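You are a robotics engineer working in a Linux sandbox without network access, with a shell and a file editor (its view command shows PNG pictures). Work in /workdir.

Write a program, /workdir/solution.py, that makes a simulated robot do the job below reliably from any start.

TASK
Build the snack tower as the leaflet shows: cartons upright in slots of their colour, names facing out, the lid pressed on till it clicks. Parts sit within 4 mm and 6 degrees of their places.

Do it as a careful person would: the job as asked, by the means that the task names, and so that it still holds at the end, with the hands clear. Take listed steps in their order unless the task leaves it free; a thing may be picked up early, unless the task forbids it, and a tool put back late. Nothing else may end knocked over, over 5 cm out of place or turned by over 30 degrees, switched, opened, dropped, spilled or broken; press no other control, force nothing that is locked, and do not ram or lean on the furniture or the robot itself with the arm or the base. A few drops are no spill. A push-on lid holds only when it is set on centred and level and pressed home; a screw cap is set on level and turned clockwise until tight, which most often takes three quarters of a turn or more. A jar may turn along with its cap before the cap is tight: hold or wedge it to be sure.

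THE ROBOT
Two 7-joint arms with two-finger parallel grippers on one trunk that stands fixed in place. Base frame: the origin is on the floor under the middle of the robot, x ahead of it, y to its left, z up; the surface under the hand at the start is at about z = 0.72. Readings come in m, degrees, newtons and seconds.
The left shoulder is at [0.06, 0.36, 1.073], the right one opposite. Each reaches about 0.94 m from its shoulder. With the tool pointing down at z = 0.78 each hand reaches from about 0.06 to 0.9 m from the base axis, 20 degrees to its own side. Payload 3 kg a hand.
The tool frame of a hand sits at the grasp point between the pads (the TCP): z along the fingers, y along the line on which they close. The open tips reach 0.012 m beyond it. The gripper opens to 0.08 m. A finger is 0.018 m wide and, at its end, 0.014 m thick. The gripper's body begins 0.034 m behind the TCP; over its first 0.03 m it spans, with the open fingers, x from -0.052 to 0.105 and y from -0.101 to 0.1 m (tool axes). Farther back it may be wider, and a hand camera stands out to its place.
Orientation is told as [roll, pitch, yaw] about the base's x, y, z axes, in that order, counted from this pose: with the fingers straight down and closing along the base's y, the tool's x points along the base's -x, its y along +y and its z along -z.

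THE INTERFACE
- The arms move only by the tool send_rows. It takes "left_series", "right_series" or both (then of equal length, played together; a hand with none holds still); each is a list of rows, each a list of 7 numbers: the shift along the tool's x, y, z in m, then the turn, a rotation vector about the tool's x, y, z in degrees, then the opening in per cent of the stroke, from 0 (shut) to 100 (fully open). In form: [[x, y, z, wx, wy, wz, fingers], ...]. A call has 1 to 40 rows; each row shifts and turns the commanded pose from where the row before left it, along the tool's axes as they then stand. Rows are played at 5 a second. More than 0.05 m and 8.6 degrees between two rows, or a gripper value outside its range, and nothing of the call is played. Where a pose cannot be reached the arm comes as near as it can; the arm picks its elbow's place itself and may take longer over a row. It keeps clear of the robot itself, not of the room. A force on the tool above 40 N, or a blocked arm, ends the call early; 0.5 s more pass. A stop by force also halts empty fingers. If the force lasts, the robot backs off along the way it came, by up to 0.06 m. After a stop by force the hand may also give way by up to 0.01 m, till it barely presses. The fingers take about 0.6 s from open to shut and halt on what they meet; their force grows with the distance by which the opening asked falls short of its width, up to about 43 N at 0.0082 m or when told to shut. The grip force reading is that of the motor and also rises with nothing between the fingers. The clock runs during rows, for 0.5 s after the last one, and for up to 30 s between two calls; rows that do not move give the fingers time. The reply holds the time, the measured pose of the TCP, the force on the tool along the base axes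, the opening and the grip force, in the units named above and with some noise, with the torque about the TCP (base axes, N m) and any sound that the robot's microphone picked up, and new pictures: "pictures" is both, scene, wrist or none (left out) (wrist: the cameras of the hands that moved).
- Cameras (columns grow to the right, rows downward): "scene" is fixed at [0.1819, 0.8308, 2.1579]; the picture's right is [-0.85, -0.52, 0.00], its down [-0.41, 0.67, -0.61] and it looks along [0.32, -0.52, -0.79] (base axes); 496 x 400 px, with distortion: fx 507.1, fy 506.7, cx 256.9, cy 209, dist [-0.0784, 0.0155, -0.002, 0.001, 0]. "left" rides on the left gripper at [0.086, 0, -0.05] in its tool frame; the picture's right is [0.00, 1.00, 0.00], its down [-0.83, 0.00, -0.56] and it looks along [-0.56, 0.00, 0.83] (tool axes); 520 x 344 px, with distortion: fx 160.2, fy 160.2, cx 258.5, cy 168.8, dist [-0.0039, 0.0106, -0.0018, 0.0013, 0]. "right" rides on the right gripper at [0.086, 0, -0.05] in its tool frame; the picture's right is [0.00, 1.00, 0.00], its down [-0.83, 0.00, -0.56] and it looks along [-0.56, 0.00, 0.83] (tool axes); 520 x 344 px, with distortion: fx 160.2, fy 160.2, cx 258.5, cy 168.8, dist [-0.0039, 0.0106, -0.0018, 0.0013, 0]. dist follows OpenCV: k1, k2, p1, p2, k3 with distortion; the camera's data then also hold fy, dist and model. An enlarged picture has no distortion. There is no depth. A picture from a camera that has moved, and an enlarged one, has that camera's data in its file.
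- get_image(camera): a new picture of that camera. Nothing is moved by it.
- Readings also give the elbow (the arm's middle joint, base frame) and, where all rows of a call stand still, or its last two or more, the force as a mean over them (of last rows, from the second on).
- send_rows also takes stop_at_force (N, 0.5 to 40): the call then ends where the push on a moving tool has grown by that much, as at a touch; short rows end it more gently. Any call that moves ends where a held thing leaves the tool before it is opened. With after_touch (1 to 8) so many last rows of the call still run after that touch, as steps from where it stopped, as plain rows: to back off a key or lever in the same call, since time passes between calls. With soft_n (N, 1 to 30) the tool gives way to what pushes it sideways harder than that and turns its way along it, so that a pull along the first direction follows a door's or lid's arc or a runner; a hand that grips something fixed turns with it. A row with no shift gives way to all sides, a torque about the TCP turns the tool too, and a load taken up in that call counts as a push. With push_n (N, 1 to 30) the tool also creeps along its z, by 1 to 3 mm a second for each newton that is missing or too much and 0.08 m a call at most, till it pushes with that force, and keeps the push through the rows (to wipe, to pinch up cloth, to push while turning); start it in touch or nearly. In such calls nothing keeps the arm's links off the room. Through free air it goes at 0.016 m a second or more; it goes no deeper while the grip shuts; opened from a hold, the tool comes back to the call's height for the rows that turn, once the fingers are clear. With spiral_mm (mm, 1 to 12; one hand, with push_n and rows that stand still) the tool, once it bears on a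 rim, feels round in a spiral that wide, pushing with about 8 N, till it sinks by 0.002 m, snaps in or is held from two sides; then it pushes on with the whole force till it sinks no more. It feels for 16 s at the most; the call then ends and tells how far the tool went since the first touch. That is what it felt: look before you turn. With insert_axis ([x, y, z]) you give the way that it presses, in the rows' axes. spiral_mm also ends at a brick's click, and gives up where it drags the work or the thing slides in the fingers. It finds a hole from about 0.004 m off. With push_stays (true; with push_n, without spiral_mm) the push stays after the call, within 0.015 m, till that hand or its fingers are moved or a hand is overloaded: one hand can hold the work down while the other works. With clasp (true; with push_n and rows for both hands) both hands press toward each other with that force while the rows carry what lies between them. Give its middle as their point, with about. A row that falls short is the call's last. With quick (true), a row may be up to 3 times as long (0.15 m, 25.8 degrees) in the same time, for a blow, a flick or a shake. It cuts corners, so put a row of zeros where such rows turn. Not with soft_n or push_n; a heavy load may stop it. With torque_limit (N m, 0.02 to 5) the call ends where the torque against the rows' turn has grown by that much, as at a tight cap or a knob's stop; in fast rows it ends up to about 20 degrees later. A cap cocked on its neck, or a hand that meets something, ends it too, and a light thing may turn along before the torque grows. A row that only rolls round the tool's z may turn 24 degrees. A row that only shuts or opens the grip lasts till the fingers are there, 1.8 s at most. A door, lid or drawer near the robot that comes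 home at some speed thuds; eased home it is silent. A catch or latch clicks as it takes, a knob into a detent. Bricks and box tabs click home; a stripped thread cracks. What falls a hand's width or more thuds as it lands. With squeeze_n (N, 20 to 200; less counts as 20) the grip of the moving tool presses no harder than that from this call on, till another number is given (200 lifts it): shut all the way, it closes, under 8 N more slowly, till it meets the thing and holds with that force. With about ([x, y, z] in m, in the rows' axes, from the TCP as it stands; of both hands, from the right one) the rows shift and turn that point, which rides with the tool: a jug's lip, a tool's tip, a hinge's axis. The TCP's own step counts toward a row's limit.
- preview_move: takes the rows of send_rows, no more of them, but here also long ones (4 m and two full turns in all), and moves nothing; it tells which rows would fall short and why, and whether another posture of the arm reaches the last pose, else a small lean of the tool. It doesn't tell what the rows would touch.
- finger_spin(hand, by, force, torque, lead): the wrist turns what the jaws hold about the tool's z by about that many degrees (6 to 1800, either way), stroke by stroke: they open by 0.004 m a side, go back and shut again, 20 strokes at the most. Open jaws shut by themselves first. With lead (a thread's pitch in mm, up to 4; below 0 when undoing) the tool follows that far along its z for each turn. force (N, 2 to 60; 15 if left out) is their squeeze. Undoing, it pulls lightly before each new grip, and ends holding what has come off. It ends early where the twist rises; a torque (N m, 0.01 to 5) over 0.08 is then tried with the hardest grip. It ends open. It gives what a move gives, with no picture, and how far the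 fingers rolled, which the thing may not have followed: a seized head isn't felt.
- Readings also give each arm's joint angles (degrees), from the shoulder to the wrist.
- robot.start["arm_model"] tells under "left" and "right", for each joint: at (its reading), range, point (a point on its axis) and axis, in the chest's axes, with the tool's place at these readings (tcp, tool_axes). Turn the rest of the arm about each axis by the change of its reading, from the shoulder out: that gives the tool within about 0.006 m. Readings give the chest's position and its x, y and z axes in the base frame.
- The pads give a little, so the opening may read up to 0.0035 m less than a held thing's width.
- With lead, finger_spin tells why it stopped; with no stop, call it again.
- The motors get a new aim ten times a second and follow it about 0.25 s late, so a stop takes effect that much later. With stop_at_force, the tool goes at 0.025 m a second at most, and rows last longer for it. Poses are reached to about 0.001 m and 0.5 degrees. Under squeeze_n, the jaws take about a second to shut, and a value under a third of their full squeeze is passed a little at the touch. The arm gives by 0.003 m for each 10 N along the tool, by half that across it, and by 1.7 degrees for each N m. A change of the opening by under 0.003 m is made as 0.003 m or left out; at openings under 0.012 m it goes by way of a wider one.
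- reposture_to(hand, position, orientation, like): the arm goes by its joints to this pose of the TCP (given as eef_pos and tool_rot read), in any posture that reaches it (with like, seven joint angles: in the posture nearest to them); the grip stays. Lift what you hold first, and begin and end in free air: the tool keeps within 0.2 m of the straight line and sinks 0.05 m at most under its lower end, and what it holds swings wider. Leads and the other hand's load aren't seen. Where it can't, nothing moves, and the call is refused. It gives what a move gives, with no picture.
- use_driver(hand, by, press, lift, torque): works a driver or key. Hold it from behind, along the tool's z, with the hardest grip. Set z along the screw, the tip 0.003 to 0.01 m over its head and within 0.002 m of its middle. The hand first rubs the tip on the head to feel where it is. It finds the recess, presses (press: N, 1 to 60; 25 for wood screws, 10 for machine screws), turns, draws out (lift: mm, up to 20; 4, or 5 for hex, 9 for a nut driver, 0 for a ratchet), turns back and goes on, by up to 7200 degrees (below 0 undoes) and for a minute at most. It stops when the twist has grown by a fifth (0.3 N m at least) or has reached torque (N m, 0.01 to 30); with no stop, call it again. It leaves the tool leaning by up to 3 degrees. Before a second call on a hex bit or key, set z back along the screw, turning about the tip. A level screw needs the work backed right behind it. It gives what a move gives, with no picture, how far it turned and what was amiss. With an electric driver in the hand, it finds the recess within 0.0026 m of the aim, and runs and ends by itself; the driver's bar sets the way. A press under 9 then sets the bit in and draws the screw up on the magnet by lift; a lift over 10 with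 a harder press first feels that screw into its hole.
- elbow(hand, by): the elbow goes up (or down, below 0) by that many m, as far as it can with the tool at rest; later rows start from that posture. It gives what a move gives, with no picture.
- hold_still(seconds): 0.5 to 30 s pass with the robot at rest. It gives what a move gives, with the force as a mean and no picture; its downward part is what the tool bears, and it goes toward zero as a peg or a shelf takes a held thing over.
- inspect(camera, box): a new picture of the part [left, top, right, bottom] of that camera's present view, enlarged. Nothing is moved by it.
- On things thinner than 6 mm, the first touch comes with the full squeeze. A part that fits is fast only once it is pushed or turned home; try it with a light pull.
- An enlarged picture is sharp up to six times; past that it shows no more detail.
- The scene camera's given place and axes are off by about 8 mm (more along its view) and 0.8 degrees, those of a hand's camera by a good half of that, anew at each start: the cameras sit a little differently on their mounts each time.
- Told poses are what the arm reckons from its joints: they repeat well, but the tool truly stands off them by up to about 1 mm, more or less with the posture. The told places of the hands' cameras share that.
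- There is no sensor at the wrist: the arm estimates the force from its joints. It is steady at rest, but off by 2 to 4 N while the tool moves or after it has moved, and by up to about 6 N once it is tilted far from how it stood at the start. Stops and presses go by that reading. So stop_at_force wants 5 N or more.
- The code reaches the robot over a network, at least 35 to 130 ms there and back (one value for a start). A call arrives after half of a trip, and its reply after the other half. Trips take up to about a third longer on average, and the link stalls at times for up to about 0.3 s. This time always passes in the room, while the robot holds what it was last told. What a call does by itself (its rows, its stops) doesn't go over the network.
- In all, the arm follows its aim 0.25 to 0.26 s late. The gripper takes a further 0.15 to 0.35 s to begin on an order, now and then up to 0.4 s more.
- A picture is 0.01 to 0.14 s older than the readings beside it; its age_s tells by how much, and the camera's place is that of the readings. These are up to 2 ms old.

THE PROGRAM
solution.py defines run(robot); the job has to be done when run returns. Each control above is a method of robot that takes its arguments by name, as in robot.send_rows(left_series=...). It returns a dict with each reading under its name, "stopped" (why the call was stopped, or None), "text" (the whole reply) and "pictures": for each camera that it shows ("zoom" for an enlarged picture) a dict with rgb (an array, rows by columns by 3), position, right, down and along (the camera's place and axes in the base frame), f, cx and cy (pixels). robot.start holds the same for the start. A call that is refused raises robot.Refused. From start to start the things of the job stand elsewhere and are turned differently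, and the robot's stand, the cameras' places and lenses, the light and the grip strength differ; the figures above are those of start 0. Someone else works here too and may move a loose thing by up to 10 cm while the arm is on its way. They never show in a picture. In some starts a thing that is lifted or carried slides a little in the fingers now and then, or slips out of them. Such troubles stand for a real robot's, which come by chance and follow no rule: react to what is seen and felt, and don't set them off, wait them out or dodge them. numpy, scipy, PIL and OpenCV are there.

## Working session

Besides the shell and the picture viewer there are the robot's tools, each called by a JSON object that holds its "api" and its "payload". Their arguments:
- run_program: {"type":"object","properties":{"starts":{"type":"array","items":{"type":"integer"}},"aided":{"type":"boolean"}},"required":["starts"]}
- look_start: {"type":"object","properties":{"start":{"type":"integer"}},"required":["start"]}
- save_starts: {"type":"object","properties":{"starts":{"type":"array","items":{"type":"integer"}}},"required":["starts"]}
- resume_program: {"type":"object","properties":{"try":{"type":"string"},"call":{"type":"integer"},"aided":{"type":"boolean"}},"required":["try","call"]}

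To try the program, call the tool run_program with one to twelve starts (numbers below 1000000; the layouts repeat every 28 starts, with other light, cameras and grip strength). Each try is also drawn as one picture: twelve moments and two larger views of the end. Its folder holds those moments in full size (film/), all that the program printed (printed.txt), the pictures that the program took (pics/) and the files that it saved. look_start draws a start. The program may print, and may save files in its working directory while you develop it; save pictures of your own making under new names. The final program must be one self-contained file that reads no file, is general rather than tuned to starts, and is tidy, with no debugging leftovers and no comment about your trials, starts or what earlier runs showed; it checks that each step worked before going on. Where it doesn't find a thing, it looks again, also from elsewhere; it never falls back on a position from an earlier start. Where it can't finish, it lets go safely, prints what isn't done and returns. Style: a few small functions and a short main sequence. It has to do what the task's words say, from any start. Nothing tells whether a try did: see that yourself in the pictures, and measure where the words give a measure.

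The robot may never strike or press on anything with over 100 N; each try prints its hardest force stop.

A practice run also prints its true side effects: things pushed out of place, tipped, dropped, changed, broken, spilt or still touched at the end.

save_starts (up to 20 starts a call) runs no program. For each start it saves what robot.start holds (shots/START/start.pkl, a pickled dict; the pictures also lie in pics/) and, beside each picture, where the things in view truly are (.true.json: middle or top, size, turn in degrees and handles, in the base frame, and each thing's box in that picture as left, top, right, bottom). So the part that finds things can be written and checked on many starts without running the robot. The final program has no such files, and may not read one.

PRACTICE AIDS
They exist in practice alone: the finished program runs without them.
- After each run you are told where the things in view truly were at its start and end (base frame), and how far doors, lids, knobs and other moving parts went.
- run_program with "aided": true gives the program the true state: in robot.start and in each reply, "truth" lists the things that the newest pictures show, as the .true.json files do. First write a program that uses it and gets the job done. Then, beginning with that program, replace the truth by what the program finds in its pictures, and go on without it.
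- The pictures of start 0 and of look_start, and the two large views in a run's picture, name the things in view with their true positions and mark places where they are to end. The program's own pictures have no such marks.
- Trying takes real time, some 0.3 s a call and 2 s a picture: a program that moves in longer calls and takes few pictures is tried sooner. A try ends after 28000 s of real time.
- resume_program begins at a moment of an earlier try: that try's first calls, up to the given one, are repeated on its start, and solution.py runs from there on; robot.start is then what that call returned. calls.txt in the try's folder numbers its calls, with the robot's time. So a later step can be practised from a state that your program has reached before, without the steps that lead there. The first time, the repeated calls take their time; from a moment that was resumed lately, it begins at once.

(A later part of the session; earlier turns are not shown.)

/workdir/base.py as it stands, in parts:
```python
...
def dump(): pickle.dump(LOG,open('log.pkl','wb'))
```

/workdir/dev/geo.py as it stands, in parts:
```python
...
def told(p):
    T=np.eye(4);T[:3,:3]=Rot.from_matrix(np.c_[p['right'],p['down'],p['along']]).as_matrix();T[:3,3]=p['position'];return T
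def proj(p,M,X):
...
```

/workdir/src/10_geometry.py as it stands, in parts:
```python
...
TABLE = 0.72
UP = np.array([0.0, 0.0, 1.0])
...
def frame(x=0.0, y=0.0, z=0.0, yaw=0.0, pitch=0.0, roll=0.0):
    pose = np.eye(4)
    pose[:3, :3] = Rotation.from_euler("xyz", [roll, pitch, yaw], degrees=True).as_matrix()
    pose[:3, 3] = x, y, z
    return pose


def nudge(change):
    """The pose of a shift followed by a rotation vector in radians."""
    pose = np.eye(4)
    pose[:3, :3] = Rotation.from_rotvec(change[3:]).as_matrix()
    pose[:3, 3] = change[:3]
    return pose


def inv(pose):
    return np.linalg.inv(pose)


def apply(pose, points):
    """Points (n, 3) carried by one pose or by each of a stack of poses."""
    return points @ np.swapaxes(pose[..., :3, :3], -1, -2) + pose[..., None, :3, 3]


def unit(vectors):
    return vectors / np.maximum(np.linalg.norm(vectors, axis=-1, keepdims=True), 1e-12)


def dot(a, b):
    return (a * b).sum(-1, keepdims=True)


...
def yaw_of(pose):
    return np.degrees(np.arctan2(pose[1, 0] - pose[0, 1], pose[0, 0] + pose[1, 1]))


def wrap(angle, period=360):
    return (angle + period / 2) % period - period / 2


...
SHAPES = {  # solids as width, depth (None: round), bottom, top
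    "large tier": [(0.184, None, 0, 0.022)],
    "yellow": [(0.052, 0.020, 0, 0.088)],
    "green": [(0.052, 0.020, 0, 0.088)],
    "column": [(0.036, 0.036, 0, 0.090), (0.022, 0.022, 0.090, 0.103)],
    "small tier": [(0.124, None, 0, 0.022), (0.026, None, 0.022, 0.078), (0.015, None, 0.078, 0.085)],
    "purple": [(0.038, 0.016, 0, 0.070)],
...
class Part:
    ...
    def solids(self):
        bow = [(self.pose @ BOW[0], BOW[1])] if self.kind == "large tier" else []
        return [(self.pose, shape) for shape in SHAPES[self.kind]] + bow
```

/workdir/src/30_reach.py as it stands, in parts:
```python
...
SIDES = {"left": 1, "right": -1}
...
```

```bash
cd /workdir && cat > src/20_vision.py <<'E'
# ---------------------------------------------------------------- seeing

ON_TABLE = np.array([0.01, 0.01, 0, 0, 0, 0.2])  # how far a fit may shift (m) and turn (rad) a pose
MOUNT = np.array([0.005, 0.005, 0.005, 0.01, 0.01, 0.01])


def hidden(eye, points, solids, skin=0.0004):
    """Whether a solid lies between the eye and each of the points."""
    covered = np.zeros(points.shape[:-1], bool)
    for pose, (width, depth, bottom, top) in solids:
        start, way = (eye - pose[:3, 3]) @ pose[:3, :3], (points - eye) @ pose[:3, :3] + 1e-12
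        half = np.array([width, depth or width]) / 2 - skin
        low, high = (np.r_[-half, bottom + skin] - start) / way, (np.r_[half, top - skin] - start) / way
        enter, leave = np.minimum(low, high).max(-1), np.maximum(low, high).min(-1)
        if not depth:
            a, b = (way[..., :2] ** 2).sum(-1), way[..., :2] @ start[:2]
            root = np.sqrt(np.maximum(b ** 2 - a * (start[:2] @ start[:2] - half[0] ** 2), 0))
            enter, leave = np.maximum(enter, (-b - root) / a), np.minimum(leave, (-b + root) / a)
        covered |= (enter < leave) & (enter < 1) & (leave > 0)
    return covered


class View:
    """An undistorted picture of a hand's camera."""

    def __init__(self, arm, picture, tool, gap):
        self.arm, self.rgb = arm, picture["rgb"].astype(np.float32)
        self.focal, self.middle = picture["f"], np.array([picture["cx"], picture["cy"]])
        self.told = frame(*picture["position"])
        self.told[:3, :3] = Rotation.from_matrix(
            np.column_stack([picture[axis] for axis in ("right", "down", "along")])).as_matrix()
        self.hand = [(tool, (0.066, 0.21, -0.1, -0.031))] + [
            (tool @ frame(y=side * (gap / 2 + out)), shape) for side in (-1, 1) for out, shape in FINGER_BLOCKS]

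    def camera(self):
        return self.told @ self.arm.mount

    def project(self, points):
        local = apply(inv(self.camera()), points)
        return local[..., :2] / np.maximum(local[..., 2:], 1e-4) * self.focal + self.middle

    def shows(self, points, solids=()):
        pixels = self.project(points)
        inside = ((pixels > 2) & (pixels < np.array(self.rgb.shape[1::-1]) - 3)).all(-1)
        return inside & ~hidden(self.camera()[:3, 3], points, [*self.hand, *solids])

    def sample(self, pixels, image=None):
        image = self.rgb if image is None else image
        flat = pixels.reshape(len(pixels), -1, 2).astype(np.float32)
        values = cv2.remap(image, flat, None, cv2.INTER_LINEAR, borderMode=cv2.BORDER_REPLICATE)
        return values.reshape(pixels.shape[:-1] + image.shape[2:])


FINGER_BLOCKS = [(0.008, (0.021, 0.017, -0.012, 0.013)), (0.016, (0.026, 0.028, -0.024, -0.006)),
                 (0.026, (0.026, 0.034, -0.034, -0.018))]


def line(start, end, spacing=0.004):
    """Samples of an edge: pairs of points close behind each other."""
    start, way = np.array(start, float), np.subtract(end, start)
    count = max(int(np.linalg.norm(way) / spacing), 2)
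    return start + ((np.arange(count) + 0.5)[:, None, None] / count + [[0], [0.001]]) * way


def ring(radius, height):
    angles = np.linspace(0, 2 * np.pi, int(radius * 900) + 16, endpoint=False)[:, None] + [0, 0.001]
    return np.stack([radius * np.cos(angles), radius * np.sin(angles), np.full_like(angles, height)], -1)


def slot_frames(count, radii, half_width):
    lines = [line((-0.85 * half_width, -r, 0.022), (0.85 * half_width, -r, 0.022), 0.006) for r in radii]
    lines += [line((x, 0.001 - radii[-1], 0.022), (x, -radii[-2], 0.022)) for x in (-half_width, half_width)]
    return [apply(frame(yaw=yaw), edge) for yaw in range(0, 360, 360 // count) for edge in lines]


def outline(kind, eye):
    """Samples of a part's edges in its own frame, for an eye at that place in it."""
    edges = {"large tier": slot_frames(6, (0.0486, 0.0516, 0.0786, 0.0854), 0.0315),
             "small tier": slot_frames(4, (0.0246, 0.0276, 0.0505, 0.0576), 0.0245)}.get(kind, [])
    for width, depth, bottom, top in SHAPES[kind]:
        if depth:
            corners = np.array([(1, 1), (1, -1), (-1, -1), (-1, 1)]) * [width / 2, depth / 2]
            for a, b in zip(corners, np.roll(corners, 1, 0)):
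                edges += [line((*a, top), (*b, top), 0.003), line((*a, bottom), (*b, bottom), 0.008)]
        else:
            spread = np.arccos(min(width / 2 / np.hypot(*eye[:2]), 1))
            angles = np.arctan2(eye[1], eye[0]) + np.array([-spread, spread])
            corners = width / 2 * np.column_stack([np.cos(angles), np.sin(angles)])
            edges.append(ring(width / 2, top))
        edges += [line((*corner, bottom), (*corner, top), 0.006) for corner in corners]
    return np.concatenate(edges)


def nearest_edges(view, samples, scope):
    """For each sample: its normal in the picture, and how far along it the likeliest edge lies."""
    pixels = view.project(samples)
    along = unit(pixels[:, 1] - pixels[:, 0])
    normal = along[:, ::-1] * [1, -1]
    steps = np.arange(-1, 1.001, 1 / (int(5 * scope.max()) + 6)) * (2.5 * scope.max() + 3)
    grid = (pixels[:, None, None, 0] + steps[:, None, None] * normal[:, None, None]
            + np.array([[-1.2], [0], [1.2]]) * along[:, None, None])
    pitch = steps[1] - steps[0]
    slope = gaussian_filter1d(np.log(view.sample(grid).mean(2) + 25), 0.7 / pitch, axis=1, order=1)
    slope = np.linalg.norm(slope, axis=2) / pitch
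    before, here, after = slope[:, :-2], slope[:, 1:-1], slope[:, 2:]
    shift = steps[1:-1] + pitch / 2 * (before - after) / np.minimum(before - 2 * here + after, -1e-9)
    score = (here >= before) * (here >= after) * np.sqrt(np.maximum(here - 0.025, 0))
    score = score * np.exp(-0.5 * (steps[1:-1] / scope[:, None]) ** 2)
    best = np.arange(len(samples)), score.argmax(1)
    return normal, np.where(score[best] > 0.003, shift[best], 99)


def fit(views, part, others, slack=ON_TABLE, scope=0.003, arms=()):
    """Shifts the part, and the cameras of these arms, till its outline lies on the pictures' edges.

    Returns the share of the outline that was found.
    """
    start, mounts = part.pose, [arm.mount for arm in arms]
    slack = np.concatenate([slack] + [MOUNT] * len(arms))
    change, share = np.zeros(len(slack)), 0
    for scope in np.r_[np.geomspace(scope, 0.0005, 7), 0.0004, 0.0004]:
        rows, misses, scales = [], [], []
        for view in views:
            to_camera = inv(view.camera()) @ part.pose
            samples = outline(part.kind, inv(to_camera)[:3, 3])
            samples = samples[view.shows(apply(part.pose, samples[:, 0]), others + part.solids())]
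            if len(samples):
                local = apply(to_camera, samples[:, 0])
                pixels = np.maximum(scope * view.focal / local[:, 2], 0.8)
                normal, miss = nearest_edges(view, apply(part.pose, samples), pixels)
                pull = np.c_[normal, -dot(normal, local[:, :2]) / local[:, 2:]] * view.focal / local[:, 2:]
                own = pull @ to_camera[:3, :3]
                rows.append(np.hstack([own, np.cross(samples[:, 0], own)] + [
                    np.c_[-pull, np.cross(pull, local)] * (arm is view.arm) for arm in arms]))
                misses.append(miss)
                scales.append(pixels)
        if sum(map(len, rows)) < 12:
            return 0
        rows, miss, scale = np.vstack(rows) * slack, np.concatenate(misses), np.concatenate(scales)
        step = np.zeros(len(slack))
        for _ in range(5):
            weight = (miss < 99) / (0.3 * scale ** 2 + (miss - rows @ step) ** 2) / 4
            step = np.linalg.solve(rows.T * weight @ rows + np.eye(len(slack)), rows.T * weight @ miss - change)
        change += step
        share = np.mean(abs(miss - rows @ step) < scale)
        moves = [nudge(move) for move in (change * slack).reshape(-1, 6)]
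        part.pose = start @ moves[0]
        for arm, mount, move in zip(arms, mounts, moves[1:]):
            arm.mount = mount @ move
    return share


E
cat > dev/common.py <<'E'
import pickle,glob,sys,time
for f in sorted(glob.glob('/workdir/src/[1-5]*.py')): exec(compile(open(f).read(),f,'exec'))
KIND={'large':'large tier','yellow':'yellow','green':'green','gold':'column','small':'small tier','purple':'purple','round':'lid','pink':'topper'}
STARTS=[1,2,3,5,6,7,8,9,10,11,12,13]
class FakeArm:
    def __init__(s,n): s.name=n;s.mount=np.eye(4);s.side=SIDES[n];s.grey=np.ones(3)
def true_parts(T):
    P=[]
    for t in T:
        k=KIND.get(t['name'].split()[0])
        if not k: continue
        p=frame(*t['centre'][:2],t['centre'][2]-t['size'][2]/2 if t['centre'][2]>0.775 else TABLE,t['yaw'])
        if k=='large tier': p=p@frame(y=0.009)
        P.append(Part(k,p))
    return P
def load(s):
    D=pickle.load(open(f'/workdir/runs/009_start{s}/log.pkl','rb'))
    arms={n:FakeArm(n) for n in SIDES}
    V=[View(arms[l['hand']],l['pic'],l['tool'],0.08) for l in D['log']]
    return arms,[v for v,l in zip(V,D['log']) if l['tag']=='survey'],[v for v,l in zip(V,D['log']) if l['tag']=='tier'],true_parts(D['truth']),D
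def solids_of(parts,but=None): return [s for p in parts if p is not but for s in p.solids()]
def overlay(view,parts,scale=2,others=None):
    im=cv2.resize(view.rgb[...,::-1].astype(np.uint8),None,fx=scale,fy=scale,interpolation=cv2.INTER_CUBIC)
    for p in parts:
        S=apply(p.pose,outline(p.kind,(inv(p.pose)@view.camera())[:3,3])[:,0])
        S=S[view.shows(S,solids_of(parts) if others is None else others+p.solids())]
        for u in view.project(S): cv2.circle(im,tuple(np.round((u+.5)*scale-.5).astype(int)),1,(0,0,255),-1)
    return im
E
cat > dev/t_cal.py <<'E'
exec(open('/workdir/dev/common.py').read())
M={}
np.set_printoptions(precision=1,suppress=True,linewidth=200)
for s in STARTS:
    arms,S,C,P,D=load(s)
    L=[p for p in P if p.kind=='large tier'][0];true=L.pose
    t=time.time()
    sh=fit(S,L,[],scope=0.006,arms=list(arms.values()))
    sh2=fit(S+C,L,solids_of(P,L),scope=0.003,arms=list(arms.values()))
    print(s,round(sh,2),round(sh2,2),(inv(true)@L.pose)[:2,3]*1000,round(wrap(yaw_of(L.pose)-yaw_of(true)),1),*[np.r_[a.mount[:3,3]*1000,Rotation.from_matrix(a.mount[:3,:3]).as_rotvec(degrees=True)] for a in arms.values()],round(time.time()-t,1))
    M[s]={n:a.mount for n,a in arms.items()}
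    if s==1: cv2.imwrite('v/a.png',np.vstack([np.hstack([overlay(v,P,1.5) for v in vs]) for vs in([S[2],C[0]],[S[7],C[4]])]))
pickle.dump(M,open('dev/mounts.pkl','wb'))
E
python3 dev/t_cal.py
```

```text
1 0.84 0.88 [0.  0.5] -0.0 [ 2.8 -2.1  5.1  0.3  0.2  0.1] [ 3.6  1.6 -4.2 -0.1  0.2 -0.1] 0.9
2 0.76 0.8 [-0.3 -0. ] 0.0 [-3.9  1.7  6.3 -0.1 -0.2  0.4] [-0.8 -0.3 -8.2  0.1 -0.2 -0.3] 0.9
3 0.75 0.81 [-0.1 -0.9] -0.1 [-7.8  2.1 -2.5 -0.2 -0.2  0.2] [ 0.2  3.7 -1.3  0.1  0.4 -0.2] 0.9
5 0.85 0.9 [-0.4  0.1] -0.0 [-1.3 -1.2  0.7 -0.6 -0.5 -0.1] [-2.6  2.8  6.4  0.2  0.4  0.1] 0.9
6 0.83 0.79 [ 0.8 -0. ] 0.2 [ 5.5 -3.   5.2  0.3  0.1  0.1] [ 1.8  0.3  1.9 -0.1  0.   0.4] 0.9
7 0.74 0.8 [0.5 0.2] -0.0 [ 5.4  2.4  5.   0.3 -0.5 -0.4] [ 1.  -0.3  4.3  0.4  0.3 -0.1] 0.9
8 0.79 0.83 [ 0.2 -0.4] -0.3 [ 1.8 -2.1 -1.4 -0.3  0.6 -0.1] [-2.8 -2.5 -5.8  0.2  0.3 -0. ] 0.9
9 0.81 0.86 [-0.5 -0.8] 0.0 [ 4.4  1.2  1.  -0.1  0.3  0.2] [-1.   4.8  5.3 -0.   0.3 -0.1] 0.9
10 0.74 0.78 [ 0.2 -0.3] 0.1 [  3.   -0.3 -11.2   0.3  -0.    0.1] [-0.7  0.  16.8  0.3 -0.2 -0.5] 0.8
11 0.81 0.86 [-0.4  0.3] -0.0 [-4.5  2.4  1.9  0.2 -0.3  0.2] [-0.9  1.7 -7.9  0.3  0.4  0.3] 0.8
12 0.81 0.76 [-0.1 -1.2] -0.5 [ 1.6  0.1 -1.4 -0.4  0.7  1. ] [-3.8 -2.9  3.4  0.   0.6 -0.3] 0.9
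13 0.75 0.81 [-0.  -1.4] 0.1 [-0.8  2.1  2.2  0.2 -0.2  0.1] [-0.3 -2.9  2.1  0.  -0.3 -0.1] 0.8
```

View /workdir/v/a.png

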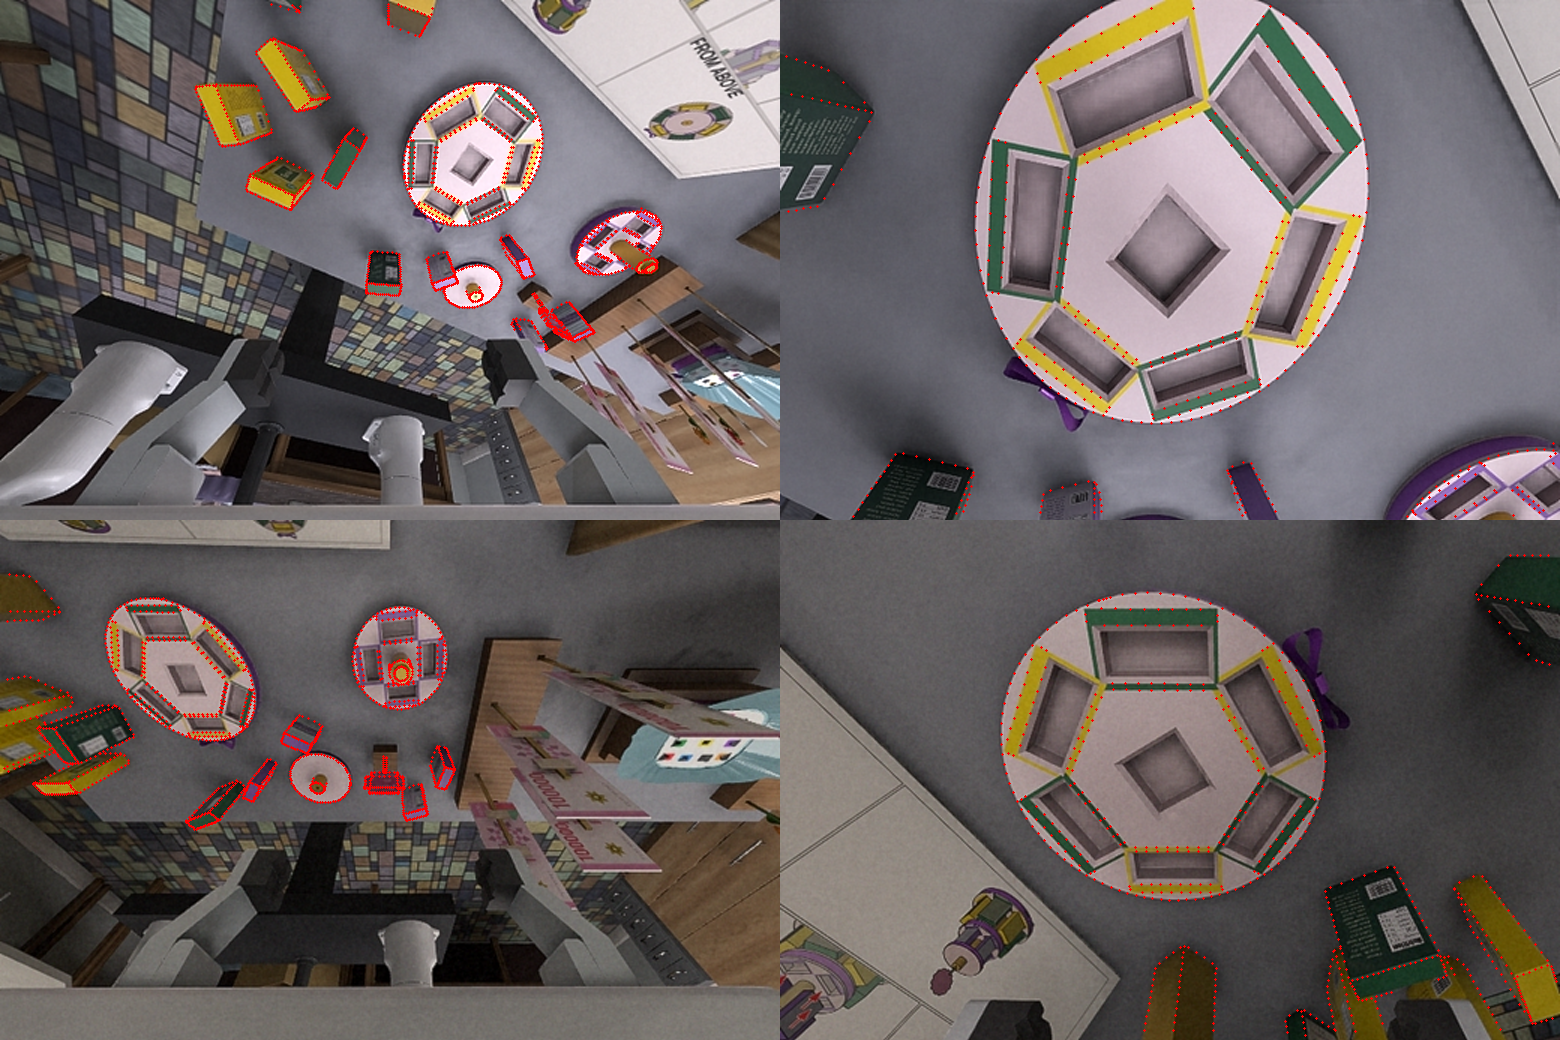

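```bash
cd /workdir && python3 - <<'E'
import re
s=open('src/20_vision.py').read()
a=s.index('def line(');b=s.index('def fit(')
s=s[:a]+'''def line(start, end, spacing=0.004):
    """Samples of an edge: pairs of points close behind each other."""
    start, way = np.array(start, float), np.subtract(end, start)
    count = max(int(np.linalg.norm(way) / spacing), 2)
    return start + ((np.arange(count) + 0.5)[:, None, None] / count + [[0], [0.001]]) * way


def ring(radius, height):
    angles = np.linspace(0, 2 * np.pi, int(radius * 900) + 16, endpoint=False)[:, None] + [0, 0.001]
    return np.stack([radius * np.cos(angles), radius * np.sin(angles), np.full_like(angles, height)], -1)


def white_edges(kind):
    """Borders of the white tops, each running with the white on its left."""
    if kind not in ("large tier", "small tier", "lid"):
        return []
    width, _, _, top = SHAPES[kind][0]
    count, radii, half = PRINTED_FRAMES.get(kind, (0, (0, 0), 0))
    lines = [line((-x, -r, top), (x, -r, top), 0.006) for r, x in zip(radii, 0.85 * half * np.array([1, -1, 1, -1]))]
    lines += [line((half, 0.001 - radii[-1], top), (half, -radii[-2], top))[:, ::-1],
              line((-half, 0.001 - radii[-1], top), (-half, -radii[-2], top))]
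    return [ring(width / 2, top)] + [apply(frame(yaw=360 * i / count), edge) for i in range(count) for edge in lines]


def outline(kind, eye):
    """Samples of a part's edges in its frame, for an eye at that place, and which border on white."""
    edges = white_edges(kind)
    white = sum(map(len, edges))
    for width, depth, bottom, top in SHAPES[kind]:
        if depth:
            corners = np.array([(1, 1), (1, -1), (-1, -1), (-1, 1)]) * [width / 2, depth / 2]
            for a, b in zip(corners, np.roll(corners, 1, 0)):
                edges += [line((*a, top), (*b, top), 0.003), line((*a, bottom), (*b, bottom), 0.008)]
        else:
            spread = np.arccos(min(width / 2 / np.hypot(*eye[:2]), 1))
            angles = np.arctan2(eye[1], eye[0]) + np.array([-spread, spread])
            corners = width / 2 * np.column_stack([np.cos(angles), np.sin(angles)])
            edges += [ring(width / 2, top)] * (width < 0.1)
        edges += [line((*corner, bottom), (*corner, top), 0.006) for corner in corners]
    samples = np.concatenate(edges)
    return samples, np.arange(len(samples)) < white


def nearest_edges(view, samples, white, scope):
    """For each sample: its normal in the picture, and how far along it the likeliest edge lies."""
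    pixels = view.project(samples)
    along = unit(pixels[:, 1] - pixels[:, 0])
    normal = along[:, ::-1] * [1, -1]
    steps = np.arange(-1, 1.001, 1 / (int(5 * scope.max()) + 6)) * (2.5 * scope.max() + 3)
    pitch = steps[1] - steps[0]
    colours = np.log(25 + view.sample(pixels[:, None, None, 0] + steps[:, None, None] * normal[:, None, None]
                                      + np.array([[-1.2], [0], [1.2]]) * along[:, None, None]).mean(2))
    slope, whiter = [gaussian_filter1d(c, 0.7 / pitch, axis=1, order=1) / pitch for c in (colours, colours.min(2))]
    slope = np.where(white[:, None], 1.5 * whiter, np.linalg.norm(slope, axis=2))
    before, here, after = slope[:, :-2], slope[:, 1:-1], slope[:, 2:]
    shift = steps[1:-1] + pitch / 2 * (before - after) / np.minimum(before - 2 * here + after, -1e-9)
    score = (here >= before) * (here >= after) * np.sqrt(np.maximum(here - 0.025, 0))
    score = score * np.exp(-0.5 * (steps[1:-1] / scope[:, None]) ** 2)
    best = np.arange(len(samples)), score.argmax(1)
    return normal, np.where(score[best] > 0.003, shift[best], 99)


'''+s[b:]
s=s.replace('''            samples = outline(part.kind, inv(to_camera)[:3, 3])
            samples = samples[view.shows(apply(part.pose, samples[:, 0]), others + part.solids())]
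            if len(samples):
''','''            samples, white = outline(part.kind, inv(to_camera)[:3, 3])
            seen = view.shows(apply(part.pose, samples[:, 0]), others + part.solids())
            if seen.any():
                samples = samples[seen]
''').replace("apply(part.pose, samples), pixels)","apply(part.pose, samples), white[seen], pixels)")
s=s.replace('''MOUNT = np.array([0.005, 0.005, 0.005, 0.01, 0.01, 0.01])
''','''MOUNT = np.array([0.005, 0.005, 0.01, 0.008, 0.008, 0.008])
PRINTED_FRAMES = {  # slots in a tier, the distances of their frames' edges from its middle, half their width
    "large tier": (6, (0.0486, 0.0516, 0.0786, 0.0854), 0.0315),
    "small tier": (4, (0.0246, 0.0276, 0.0505, 0.0576), 0.0245),
}
''')
open('src/20_vision.py','w').write(s)
c=open('dev/common.py').read().replace("[:3,3])[:,0])","[:3,3])[0][:,0])");open('dev/common.py','w').write(c)
E
cat > dev/t_cal.py <<'E'
exec(open('/workdir/dev/common.py').read())
M={}
np.set_printoptions(precision=1,suppress=True,linewidth=200)
rng=np.random.default_rng(0)
for s in STARTS:
  for k in range(2):
    arms,S,C,P,D=load(s)
    L=[p for p in P if p.kind=='large tier'][0];true=L.pose
    if k: L.pose=L.pose@frame(*rng.normal(0,.004,2),0,rng.normal(0,4))
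    t=time.time()
    sh=fit(S,L,[],scope=0.008,arms=list(arms.values()))
    sh2=fit(S+C,L,solids_of(P,L),scope=0.003,arms=list(arms.values()))
    print(s,round(sh,2),round(sh2,2),(inv(true)@L.pose)[:2,3]*1000,round(wrap(yaw_of(L.pose)-yaw_of(true)),1),*[np.r_[a.mount[:3,3]*1000,Rotation.from_matrix(a.mount[:3,:3]).as_rotvec(degrees=True)] for a in arms.values()],round(time.time()-t,1))
    M[s]={n:a.mount for n,a in arms.items()}
pickle.dump(M,open('dev/mounts.pkl','wb'))
E
python3 dev/t_cal.py
```

```text
1 0.85 0.87 [0.1 0.5] -0.0 [ 2.8 -2.   5.1  0.4  0.2  0.1] [ 3.6  1.7 -4.2 -0.   0.2 -0.1] 0.9
1 0.85 0.87 [0.1 0.5] -0.0 [ 2.8 -2.   5.1  0.4  0.2  0.1] [ 3.6  1.7 -4.2 -0.   0.2 -0.1] 0.9
2 0.75 0.79 [-0.3 -0. ] 0.0 [-4.   1.6  6.2 -0.2 -0.2  0.4] [-0.9 -0.1 -8.2  0.1 -0.2 -0.3] 0.9
2 0.75 0.79 [-0.3 -0. ] 0.0 [-4.   1.6  6.2 -0.2 -0.2  0.4] [-0.9 -0.1 -8.2  0.1 -0.2 -0.3] 0.9
3 0.75 0.8 [-0.1 -0.9] -0.1 [-7.8  2.  -2.5 -0.3 -0.2  0.2] [ 0.2  3.9 -1.3  0.1  0.4 -0.2] 0.9
3 0.75 0.8 [-0.1 -0.9] -0.1 [-7.8  2.  -2.5 -0.3 -0.2  0.2] [ 0.2  3.9 -1.3  0.1  0.4 -0.2] 0.9
5 0.88 0.89 [-0.4  0.1] -0.0 [-1.2 -1.1  0.7 -0.6 -0.5 -0.1] [-2.6  2.9  6.4  0.2  0.4  0.1] 0.9
5 0.88 0.89 [-0.4  0.1] -0.0 [-1.2 -1.1  0.7 -0.6 -0.5 -0.1] [-2.6  2.9  6.4  0.2  0.4  0.1] 0.9
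6 0.84 0.79 [ 0.7 -0. ] 0.2 [ 5.6 -2.5  4.9  0.4  0.1  0.1] [ 1.7  0.3  2.  -0.1  0.   0.4] 0.9
6 0.84 0.79 [ 0.7 -0. ] 0.2 [ 5.6 -2.5  4.9  0.4  0.1  0.1] [ 1.7  0.3  2.  -0.1  0.   0.4] 0.9
7 0.75 0.79 [0.6 0.1] -0.0 [ 5.4  2.4  5.   0.3 -0.5 -0.4] [ 1.  -0.4  4.2  0.3  0.3 -0. ] 0.9
7 0.75 0.79 [0.6 0.1] -0.0 [ 5.4  2.4  5.   0.3 -0.5 -0.4] [ 1.  -0.4  4.2  0.3  0.3 -0. ] 0.9
8 0.77 0.81 [ 0.2 -0.4] -0.3 [ 1.9 -2.1 -1.4 -0.3  0.6 -0.1] [-2.7 -2.2 -5.7  0.2  0.3 -0. ] 0.9
8 0.77 0.81 [ 0.2 -0.4] -0.3 [ 1.9 -2.1 -1.4 -0.3  0.6 -0.1] [-2.7 -2.2 -5.7  0.2  0.3 -0. ] 0.9
9 0.84 0.86 [-0.5 -0.8] 0.0 [ 4.5  1.3  1.  -0.1  0.3  0.2] [-1.1  5.   5.3 -0.   0.3 -0.1] 0.9
9 0.84 0.86 [-0.5 -0.8] 0.0 [ 4.5  1.3  1.  -0.1  0.3  0.2] [-1.1  5.   5.3 -0.   0.3 -0.1] 0.9
10 0.77 0.79 [ 0.2 -0.3] 0.1 [  3.   -0.3 -11.2   0.3  -0.    0.1] [-0.7  0.1 16.8  0.3 -0.2 -0.5] 0.9
10 0.77 0.79 [ 0.2 -0.3] 0.1 [  3.   -0.3 -11.2   0.3  -0.    0.1] [-0.7  0.1 16.8  0.3 -0.2 -0.5] 0.9
11 0.81 0.86 [-0.4  0.3] -0.0 [-4.5  2.5  1.9  0.2 -0.4  0.2] [-1.   1.8 -8.   0.3  0.4  0.3] 0.9
11 0.81 0.86 [-0.4  0.3] -0.0 [-4.5  2.5  1.9  0.2 -0.4  0.2] [-1.   1.8 -8.   0.3  0.4  0.3] 0.9
12 0.82 0.76 [ 0.  -0.9] -0.5 [ 2.   1.1 -1.3 -0.3  0.6  0.9] [-4.1 -2.5  3.5  0.1  0.6 -0.3] 0.9
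12 0.82 0.76 [ 0.  -0.9] -0.5 [ 2.   1.1 -1.3 -0.3  0.6  0.9] [-4.1 -2.5  3.5  0.1  0.6 -0.3] 0.9
13 0.73 0.8 [ 0.  -1.4] 0.1 [-0.9  2.   2.2  0.2 -0.2  0.1] [-0.4 -2.8  2.1  0.  -0.3 -0.1] 0.9
13 0.73 0.79 [ 0.  -1.4] 0.1 [-0.9  2.   2.2  0.2 -0.2  0.1] [-0.4 -2.8  2.1  0.  -0.3 -0.1] 0.9
```

```bash
cd /workdir && cat > dev/t_cal2.py <<'E'
exec(open('/workdir/dev/common.py').read())
M=pickle.load(open('dev/mounts.pkl','rb'))
np.set_printoptions(precision=1,suppress=True,linewidth=200)
E={}
for s in STARTS:
    arms,S,C,P,D=load(s)
    for n in arms: arms[n].mount=M[s][n]
    L=[p for p in P if p.kind=='large tier'][0];true=L.pose
    o=[]
    for v in C:
        L.pose=true;sh=fit([v],L,solids_of(P,L))
        o.append('%4.1f %4.1f %4.1f (%.2f)'%(*((L.pose-true)[:2,3]*1000),wrap(yaw_of(L.pose)-yaw_of(true)),sh))
    L.pose=true
    print(s,' | '.join(o), len({(t['name'],tuple(t['centre'])) for l in D['log'] for t in l['truth'] if 'bank' not in t['name']}))
    for p in P:
        if p.kind=='topper': continue
        true=p.pose;sh=fit(S,p,solids_of(P,p));E.setdefault(p.kind,[]).append([*((p.pose-true)[:2,3]*1000),wrap(yaw_of(p.pose)-yaw_of(true)),sh*10]);p.pose=true
for k,e in E.items(): e=np.array(e);print(k,e.mean(0),e.std(0),abs(e).max(0),e[:,3].min())
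E
python3 dev/t_cal2.py
```

```text
1  0.4  0.1 -0.2 (0.92) |  0.6 -0.1 -0.2 (0.93) |  0.7  0.4 -0.1 (0.99) |  0.3 -0.3  0.1 (0.96) |  0.5 -0.2  0.1 (0.94) |  0.5 -0.3  0.1 (0.95) 16
2  0.0  0.4 -0.2 (0.81) | -0.1  0.1  0.1 (0.81) | -0.0  0.4  0.1 (0.78) | -0.1  0.2  0.0 (0.94) | -0.1  0.2  0.0 (0.89) |  0.0  0.2  0.0 (0.92) 16
3 -0.1 -0.8 -0.1 (0.95) | -0.1 -0.8 -0.2 (0.97) |  0.0 -0.8 -0.2 (0.96) | -0.3 -0.9  0.1 (0.90) | -0.5 -1.4  0.0 (0.87) |  0.1 -1.2  0.0 (0.86) 16
5 -0.1  0.3 -0.0 (0.92) |  0.0  0.3 -0.0 (0.92) | -0.2  0.5 -0.0 (0.93) |  0.3  0.3 -0.0 (0.93) |  0.2  0.4 -0.0 (0.93) |  0.4  0.5  0.0 (0.96) 16
6  0.4 -0.4  0.3 (0.70) |  0.0  0.0  0.2 (0.83) |  0.1  0.2  0.2 (0.71) |  0.1  1.0  0.2 (0.93) | -0.1  0.9  0.2 (0.94) | -0.1  0.9  0.2 (0.93) 16
7  0.1 -0.7 -0.1 (0.92) | -0.1 -0.7 -0.0 (0.94) |  0.1 -0.4 -0.1 (0.92) |  0.3 -0.6 -0.1 (0.83) |  0.0 -0.3  0.1 (0.79) |  0.2 -0.6 -0.1 (0.84) 16
8 -0.6 -0.5 -0.5 (0.82) | -0.6 -0.2 -0.4 (0.84) | -0.6 -0.3 -0.5 (0.80) | -0.5 -0.1 -0.3 (0.94) | -0.6 -0.2 -0.3 (0.92) | -0.4 -0.2 -0.3 (0.94) 16
9 -0.7  0.5  0.0 (0.92) | -0.7  0.5 -0.0 (0.94) | -0.7  0.5  0.0 (0.96) | -0.9  0.4  0.1 (0.89) | -0.8  0.4 -0.0 (0.83) | -0.8  0.3 -0.1 (0.88) 16
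10 -0.1 -0.2  0.1 (0.92) |  0.1  0.0  0.0 (0.95) |  0.1  0.1  0.1 (0.93) | -0.0 -0.8  0.2 (0.81) |  0.3 -0.6  0.1 (0.83) |  0.5 -0.6  0.2 (0.79) 16
11  0.5  0.3 -0.0 (0.92) |  0.3  0.4 -0.0 (0.92) |  0.5  0.3 -0.0 (0.89) |  0.2  0.5  0.0 (0.94) |  0.1  0.5  0.0 (0.93) |  0.1  0.3 -0.0 (0.93) 16
12 -0.2 -0.2 -0.6 (0.96) | -0.4 -0.6 -0.7 (0.93) | -0.6 -0.8 -0.7 (0.92) | -1.4  0.2 -0.5 (0.94) | -1.2 -0.0 -0.4 (0.95) | -1.5 -0.4 -0.4 (0.93) 16
13 -1.4 -0.0  0.1 (0.93) | -1.3 -0.3  0.1 (0.94) | -1.5 -0.1  0.1 (0.93) | -1.5  0.1  0.1 (0.88) | -1.4  0.0 -0.1 (0.82) | -1.7  0.1  0.2 (0.83) 16
large tier [-0.   0.1 -0.1  7.9] [0.6 0.5 0.2 0.5] [1.3 0.8 0.6 8.7] 7.30328192961645
yellow [-0.2 -0.1  0.2  7.6] [0.6 0.6 0.6 0.7] [1.5 1.4 1.8 8.7] 5.644090305444887
green [-0.2 -0.2  0.2  8.1] [0.6 0.6 0.7 0.6] [1.4 1.9 1.6 9.2] 6.833013435700575
column [-0.1 -0.1 -0.2  7.5] [0.6 0.6 0.4 0.5] [1.4 1.3 1.2 8.4] 6.731757451181911
small tier [ 0.1 -0.1 -0.1  7.1] [0.7 0.7 0.3 0.7] [1.5 1.7 0.6 8.5] 6.124567474048442
purple [-0.2 -0.1  0.1  8.4] [0.6 0.6 0.8 0.5] [1.5 1.4 2.  9.1] 7.002398081534772
lid [-0.1  0.4  0.8  8.9] [0.7 0.6 0.5 0.4] [1.4 1.5 1.8 9.6] 8.200312989045383
```

```bash
cd /workdir && cat > dev/t_col.py <<'E'
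exec(open('/workdir/dev/common.py').read())
M=pickle.load(open('dev/mounts.pkl','rb'))
np.set_printoptions(precision=2,suppress=True,linewidth=200)
G=np.stack([*np.meshgrid(np.arange(.55,.85,.01),np.arange(-.3,.2,.01),indexing='ij')],-1);G=np.dstack([G,G[...,:1]*0+TABLE])
R={}
def rect(w,d,z): return np.array([(x*w,y*d,z) for x in(-.3,0,.3) for y in(-.2,.2)])
def wall(w,y,z0,z1): return np.array([(x*w,y,z) for x in(-.3,0,.3) for z in np.linspace(z0,z1,3)])
spots={'yellow':{'top':rect(.052,.02,.088),'side':wall(.02,.026,.02,.07)[:,[1,0,2]]},'green':{'top':rect(.052,.02,.088),'side':wall(.02,.026,.02,.07)[:,[1,0,2]]},'purple':{'top':rect(.038,.016,.07),'side':wall(.016,.019,.02,.06)[:,[1,0,2]]},
 'column':{'top':rect(.022,.022,.103),'side':wall(.036,.018,.02,.07)},'lid':{'top':ring(.035,.012)[::4,0],'knob':ring(.008,.036)[::4,0]},'large tier':{'top':ring(.038,.022)[::4,0],'bow':np.array([(x,-.1,.016) for x in(-.018,0,.018)])},
 'small tier':{'top':ring(.02,.022)[::4,0],'post':ring(.013,.05)[::4,0],'frame':np.array([(0,.054,.022),(.054,0,.022),(0,-.054,.022),(-.054,0,.022)])},'topper':{'card':np.array([(x,y,z) for x in(-.02,.02) for y in(-.001,.001) for z in(.065,.09)]+[(0,.001,.098),(0,-.001,.098)])}}
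for s in STARTS:
    arms,S,C,P,D=load(s)
    for n in arms: arms[n].mount=M[s][n]
    gs=[]
    for v in S:
        g=np.median(v.sample(v.project(G))[v.shows(G)],0);gs.append(g)
        for p in P:
            for k,X in spots[p.kind].items():
                X=apply(p.pose,X);ok=v.shows(X,solids_of(P))
                if ok.sum()>1: R.setdefault(p.kind+' '+k,[]).append(np.median(v.sample(v.project(X[ok])[None])[0],0)/g)
    print(s,*[g.astype(int) for g in gs])
im=np.full((800,900,3),255,np.uint8)
for k,c in R.items():
    c=np.array(c);hsv=cv2.cvtColor(c[None].astype(np.float32),cv2.COLOR_RGB2HSV)[0]
    print('%-18s'%k,len(c),'H',np.percentile(hsv[:,0],[1,10,50,90,99]).round(),'S',np.percentile(hsv[:,1],[1,10,50,90,99]),'V',np.percentile(hsv[:,2],[1,10,50,90,99]))
E
python3 dev/t_col.py
```

```text
1 [118 116 126] [124 123 133] [133 131 141] [135 134 143] [89 82 84] [89 85 87] [85 80 80] [89 85 87]
2 [135 127 122] [141 132 128] [148 139 132] [153 142 135] [121 109 105] [134 121 114] [129 116 109] [121 110 104]
3 [149 142 127] [132 127 116] [139 134 121] [148 144 131] [131 120 109] [127 118 106] [109 100  92] [135 125 114]
5 [140 128 125] [130 118 115] [123 111 106] [127 116 113] [137 132 127] [133 131 126] [134 128 118] [120 118 116]
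6 [95 90 78] [109 104  96] [109 106  98] [116 111 102] [113  99  85] [121 108  95] [110  98  87] [103  91  80]
7 [117 120 116] [112 115 111] [116 120 116] [109 114 113] [120 110 103] [126 117 107] [118 109  98] [116 109 100]
8 [105 103  98] [102 100  94] [107 105  98] [111 110 104] [110 108 101] [114 115 109] [95 95 91] [96 97 96]
9 [138 130 123] [144 137 132] [138 127 120] [143 134 129] [121 115 113] [125 120 117] [122 117 112] [113 111 110]
10 [128 114 106] [120 108 101] [131 118 110] [137 123 114] [127 107  95] [142 126 117] [120 101  92] [114 102  95]
11 [127 116 102] [133 121 108] [140 129 116] [130 123 109] [131 118 106] [132 122 111] [110 100  89] [118 110 101]
12 [126 125 123] [132 130 127] [137 134 132] [143 141 139] [110 111 109] [122 125 122] [121 121 118] [102 104 105]
13 [147 132 122] [152 135 127] [149 135 123] [149 136 125] [142 126 116] [158 142 129] [143 126 110] [143 128 118]
large tier top     96 H [  2.  11. 279. 348. 358.] S [0.02 0.03 0.06 0.09 0.13] V [1.62 1.72 1.88 2.02 2.19]
yellow top         271 H [50. 52. 53. 57. 63.] S [0.46 0.61 0.83 0.93 0.98] V [1.34 1.48 1.71 1.91 2.19]
yellow side        144 H [43. 47. 51. 53. 56.] S [0.22 0.41 0.71 0.87 0.93] V [0.61 0.71 0.98 1.24 1.44]
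green top          269 H [133. 137. 142. 145. 148.] S [0.18 0.28 0.44 0.51 0.54] V [0.61 0.68 0.82 1.03 1.26]
green side         130 H [ 76. 108. 140. 156. 195.] S [0.04 0.1  0.31 0.49 0.52] V [0.26 0.34 0.52 0.7  0.89]
column top         87 H [42. 43. 46. 59. 75.] S [0.12 0.39 0.58 0.69 0.75] V [0.72 0.81 1.04 1.87 2.21]
column side        45 H [28. 38. 43. 46. 49.] S [0.19 0.29 0.6  0.72 0.79] V [0.39 0.52 0.73 0.89 1.17]
small tier top     82 H [  1.   7. 307. 349. 359.] S [0.01 0.04 0.06 0.1  0.19] V [1.39 1.54 1.73 1.87 2.03]
small tier post    79 H [26. 30. 33. 36. 39.] S [0.28 0.37 0.51 0.59 0.66] V [0.99 1.05 1.15 1.36 1.49]
small tier frame   82 H [260. 265. 272. 278. 290.] S [0.16 0.22 0.28 0.34 0.37] V [1.22 1.35 1.44 1.68 1.76]
purple top         338 H [258. 262. 268. 272. 277.] S [0.23 0.29 0.35 0.4  0.43] V [1.07 1.26 1.49 1.77 2.18]
purple side        188 H [223. 255. 270. 282. 337.] S [0.03 0.11 0.31 0.39 0.42] V [0.44 0.52 0.74 1.01 1.3 ]
topper card        76 H [332. 335. 339. 344. 346.] S [0.32 0.39 0.46 0.53 0.57] V [0.88 0.93 1.12 1.3  1.51]
lid top            96 H [  2.   8. 280. 352. 359.] S [0.01 0.03 0.06 0.08 0.11] V [1.6  1.7  1.84 2.06 2.34]
lid knob           95 H [ 39.  43.  48.  66. 115.] S [0.06 0.26 0.51 0.61 0.64] V [1.1  1.26 1.7  2.1  2.56]
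```

```bash
cd /workdir && cat > dev/t_map.py <<'E'
exec(open('/workdir/dev/common.py').read())
M=pickle.load(open('dev/mounts.pkl','rb'))
s=int(sys.argv[1])
arms,S,C,P,D=load(s)
for n in arms: arms[n].mount=M[s][n]
GR=np.stack(np.meshgrid(np.arange(.38,1.16,.003),np.arange(-.7,.5,.003),[0.],indexing='ij'),-1)[:,:,0]
COL={'yellow':(36,75,.35,1,.5),'green':(115,165,.14,1,.2),'purple':(245,290,.17,1,.4),'pink':(315,358,.15,1,.6),'white':(0,360,0,.2,1.4),'wood':(10,36,.25,1,.4)}
for v in S:
    G=GR[55:160,130:300]+TABLE*UP
    v.grey=np.median(v.sample(v.project(G))[v.shows(G)],0)
def votes(col,z):
    G=GR+z*UP;n=0;t=0
    h0,h1,s0,s1,v0=COL[col]
    for v in S:
        hsv=cv2.cvtColor(cv2.GaussianBlur(v.rgb/v.grey,(0,0),.6).astype(np.float32),cv2.COLOR_RGB2HSV)
        m=cv2.inRange(hsv,(h0,s0,v0),(h1,s1,9)).astype(np.float32)/255
        ok=v.shows(G);t=t+ok*v.sample(v.project(G),m);n=n+ok
    return t/(n+.3)
T=[]
for col,z in [('yellow',.808),('green',.808),('purple',.79),('pink',.804),('pink',.88),('pink',.94),('white',.725),('white',.742),('wood',.745),('wood',.76),('yellow',.742),('purple',.738)]:
    im=(votes(col,z)[::-1,::-1]*255).astype(np.uint8).copy();cv2.putText(im,f'{col} {z}',(5,250),0,.6,255,1);cv2.rectangle(im,(0,0),im.shape[::-1],128);T.append(im)
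cv2.imwrite('v/a.png',np.vstack([np.hstack(T[i:i+4]) for i in(0,4,8)]))
E
python3 dev/t_map.py 1
```

```text
(no output)
```

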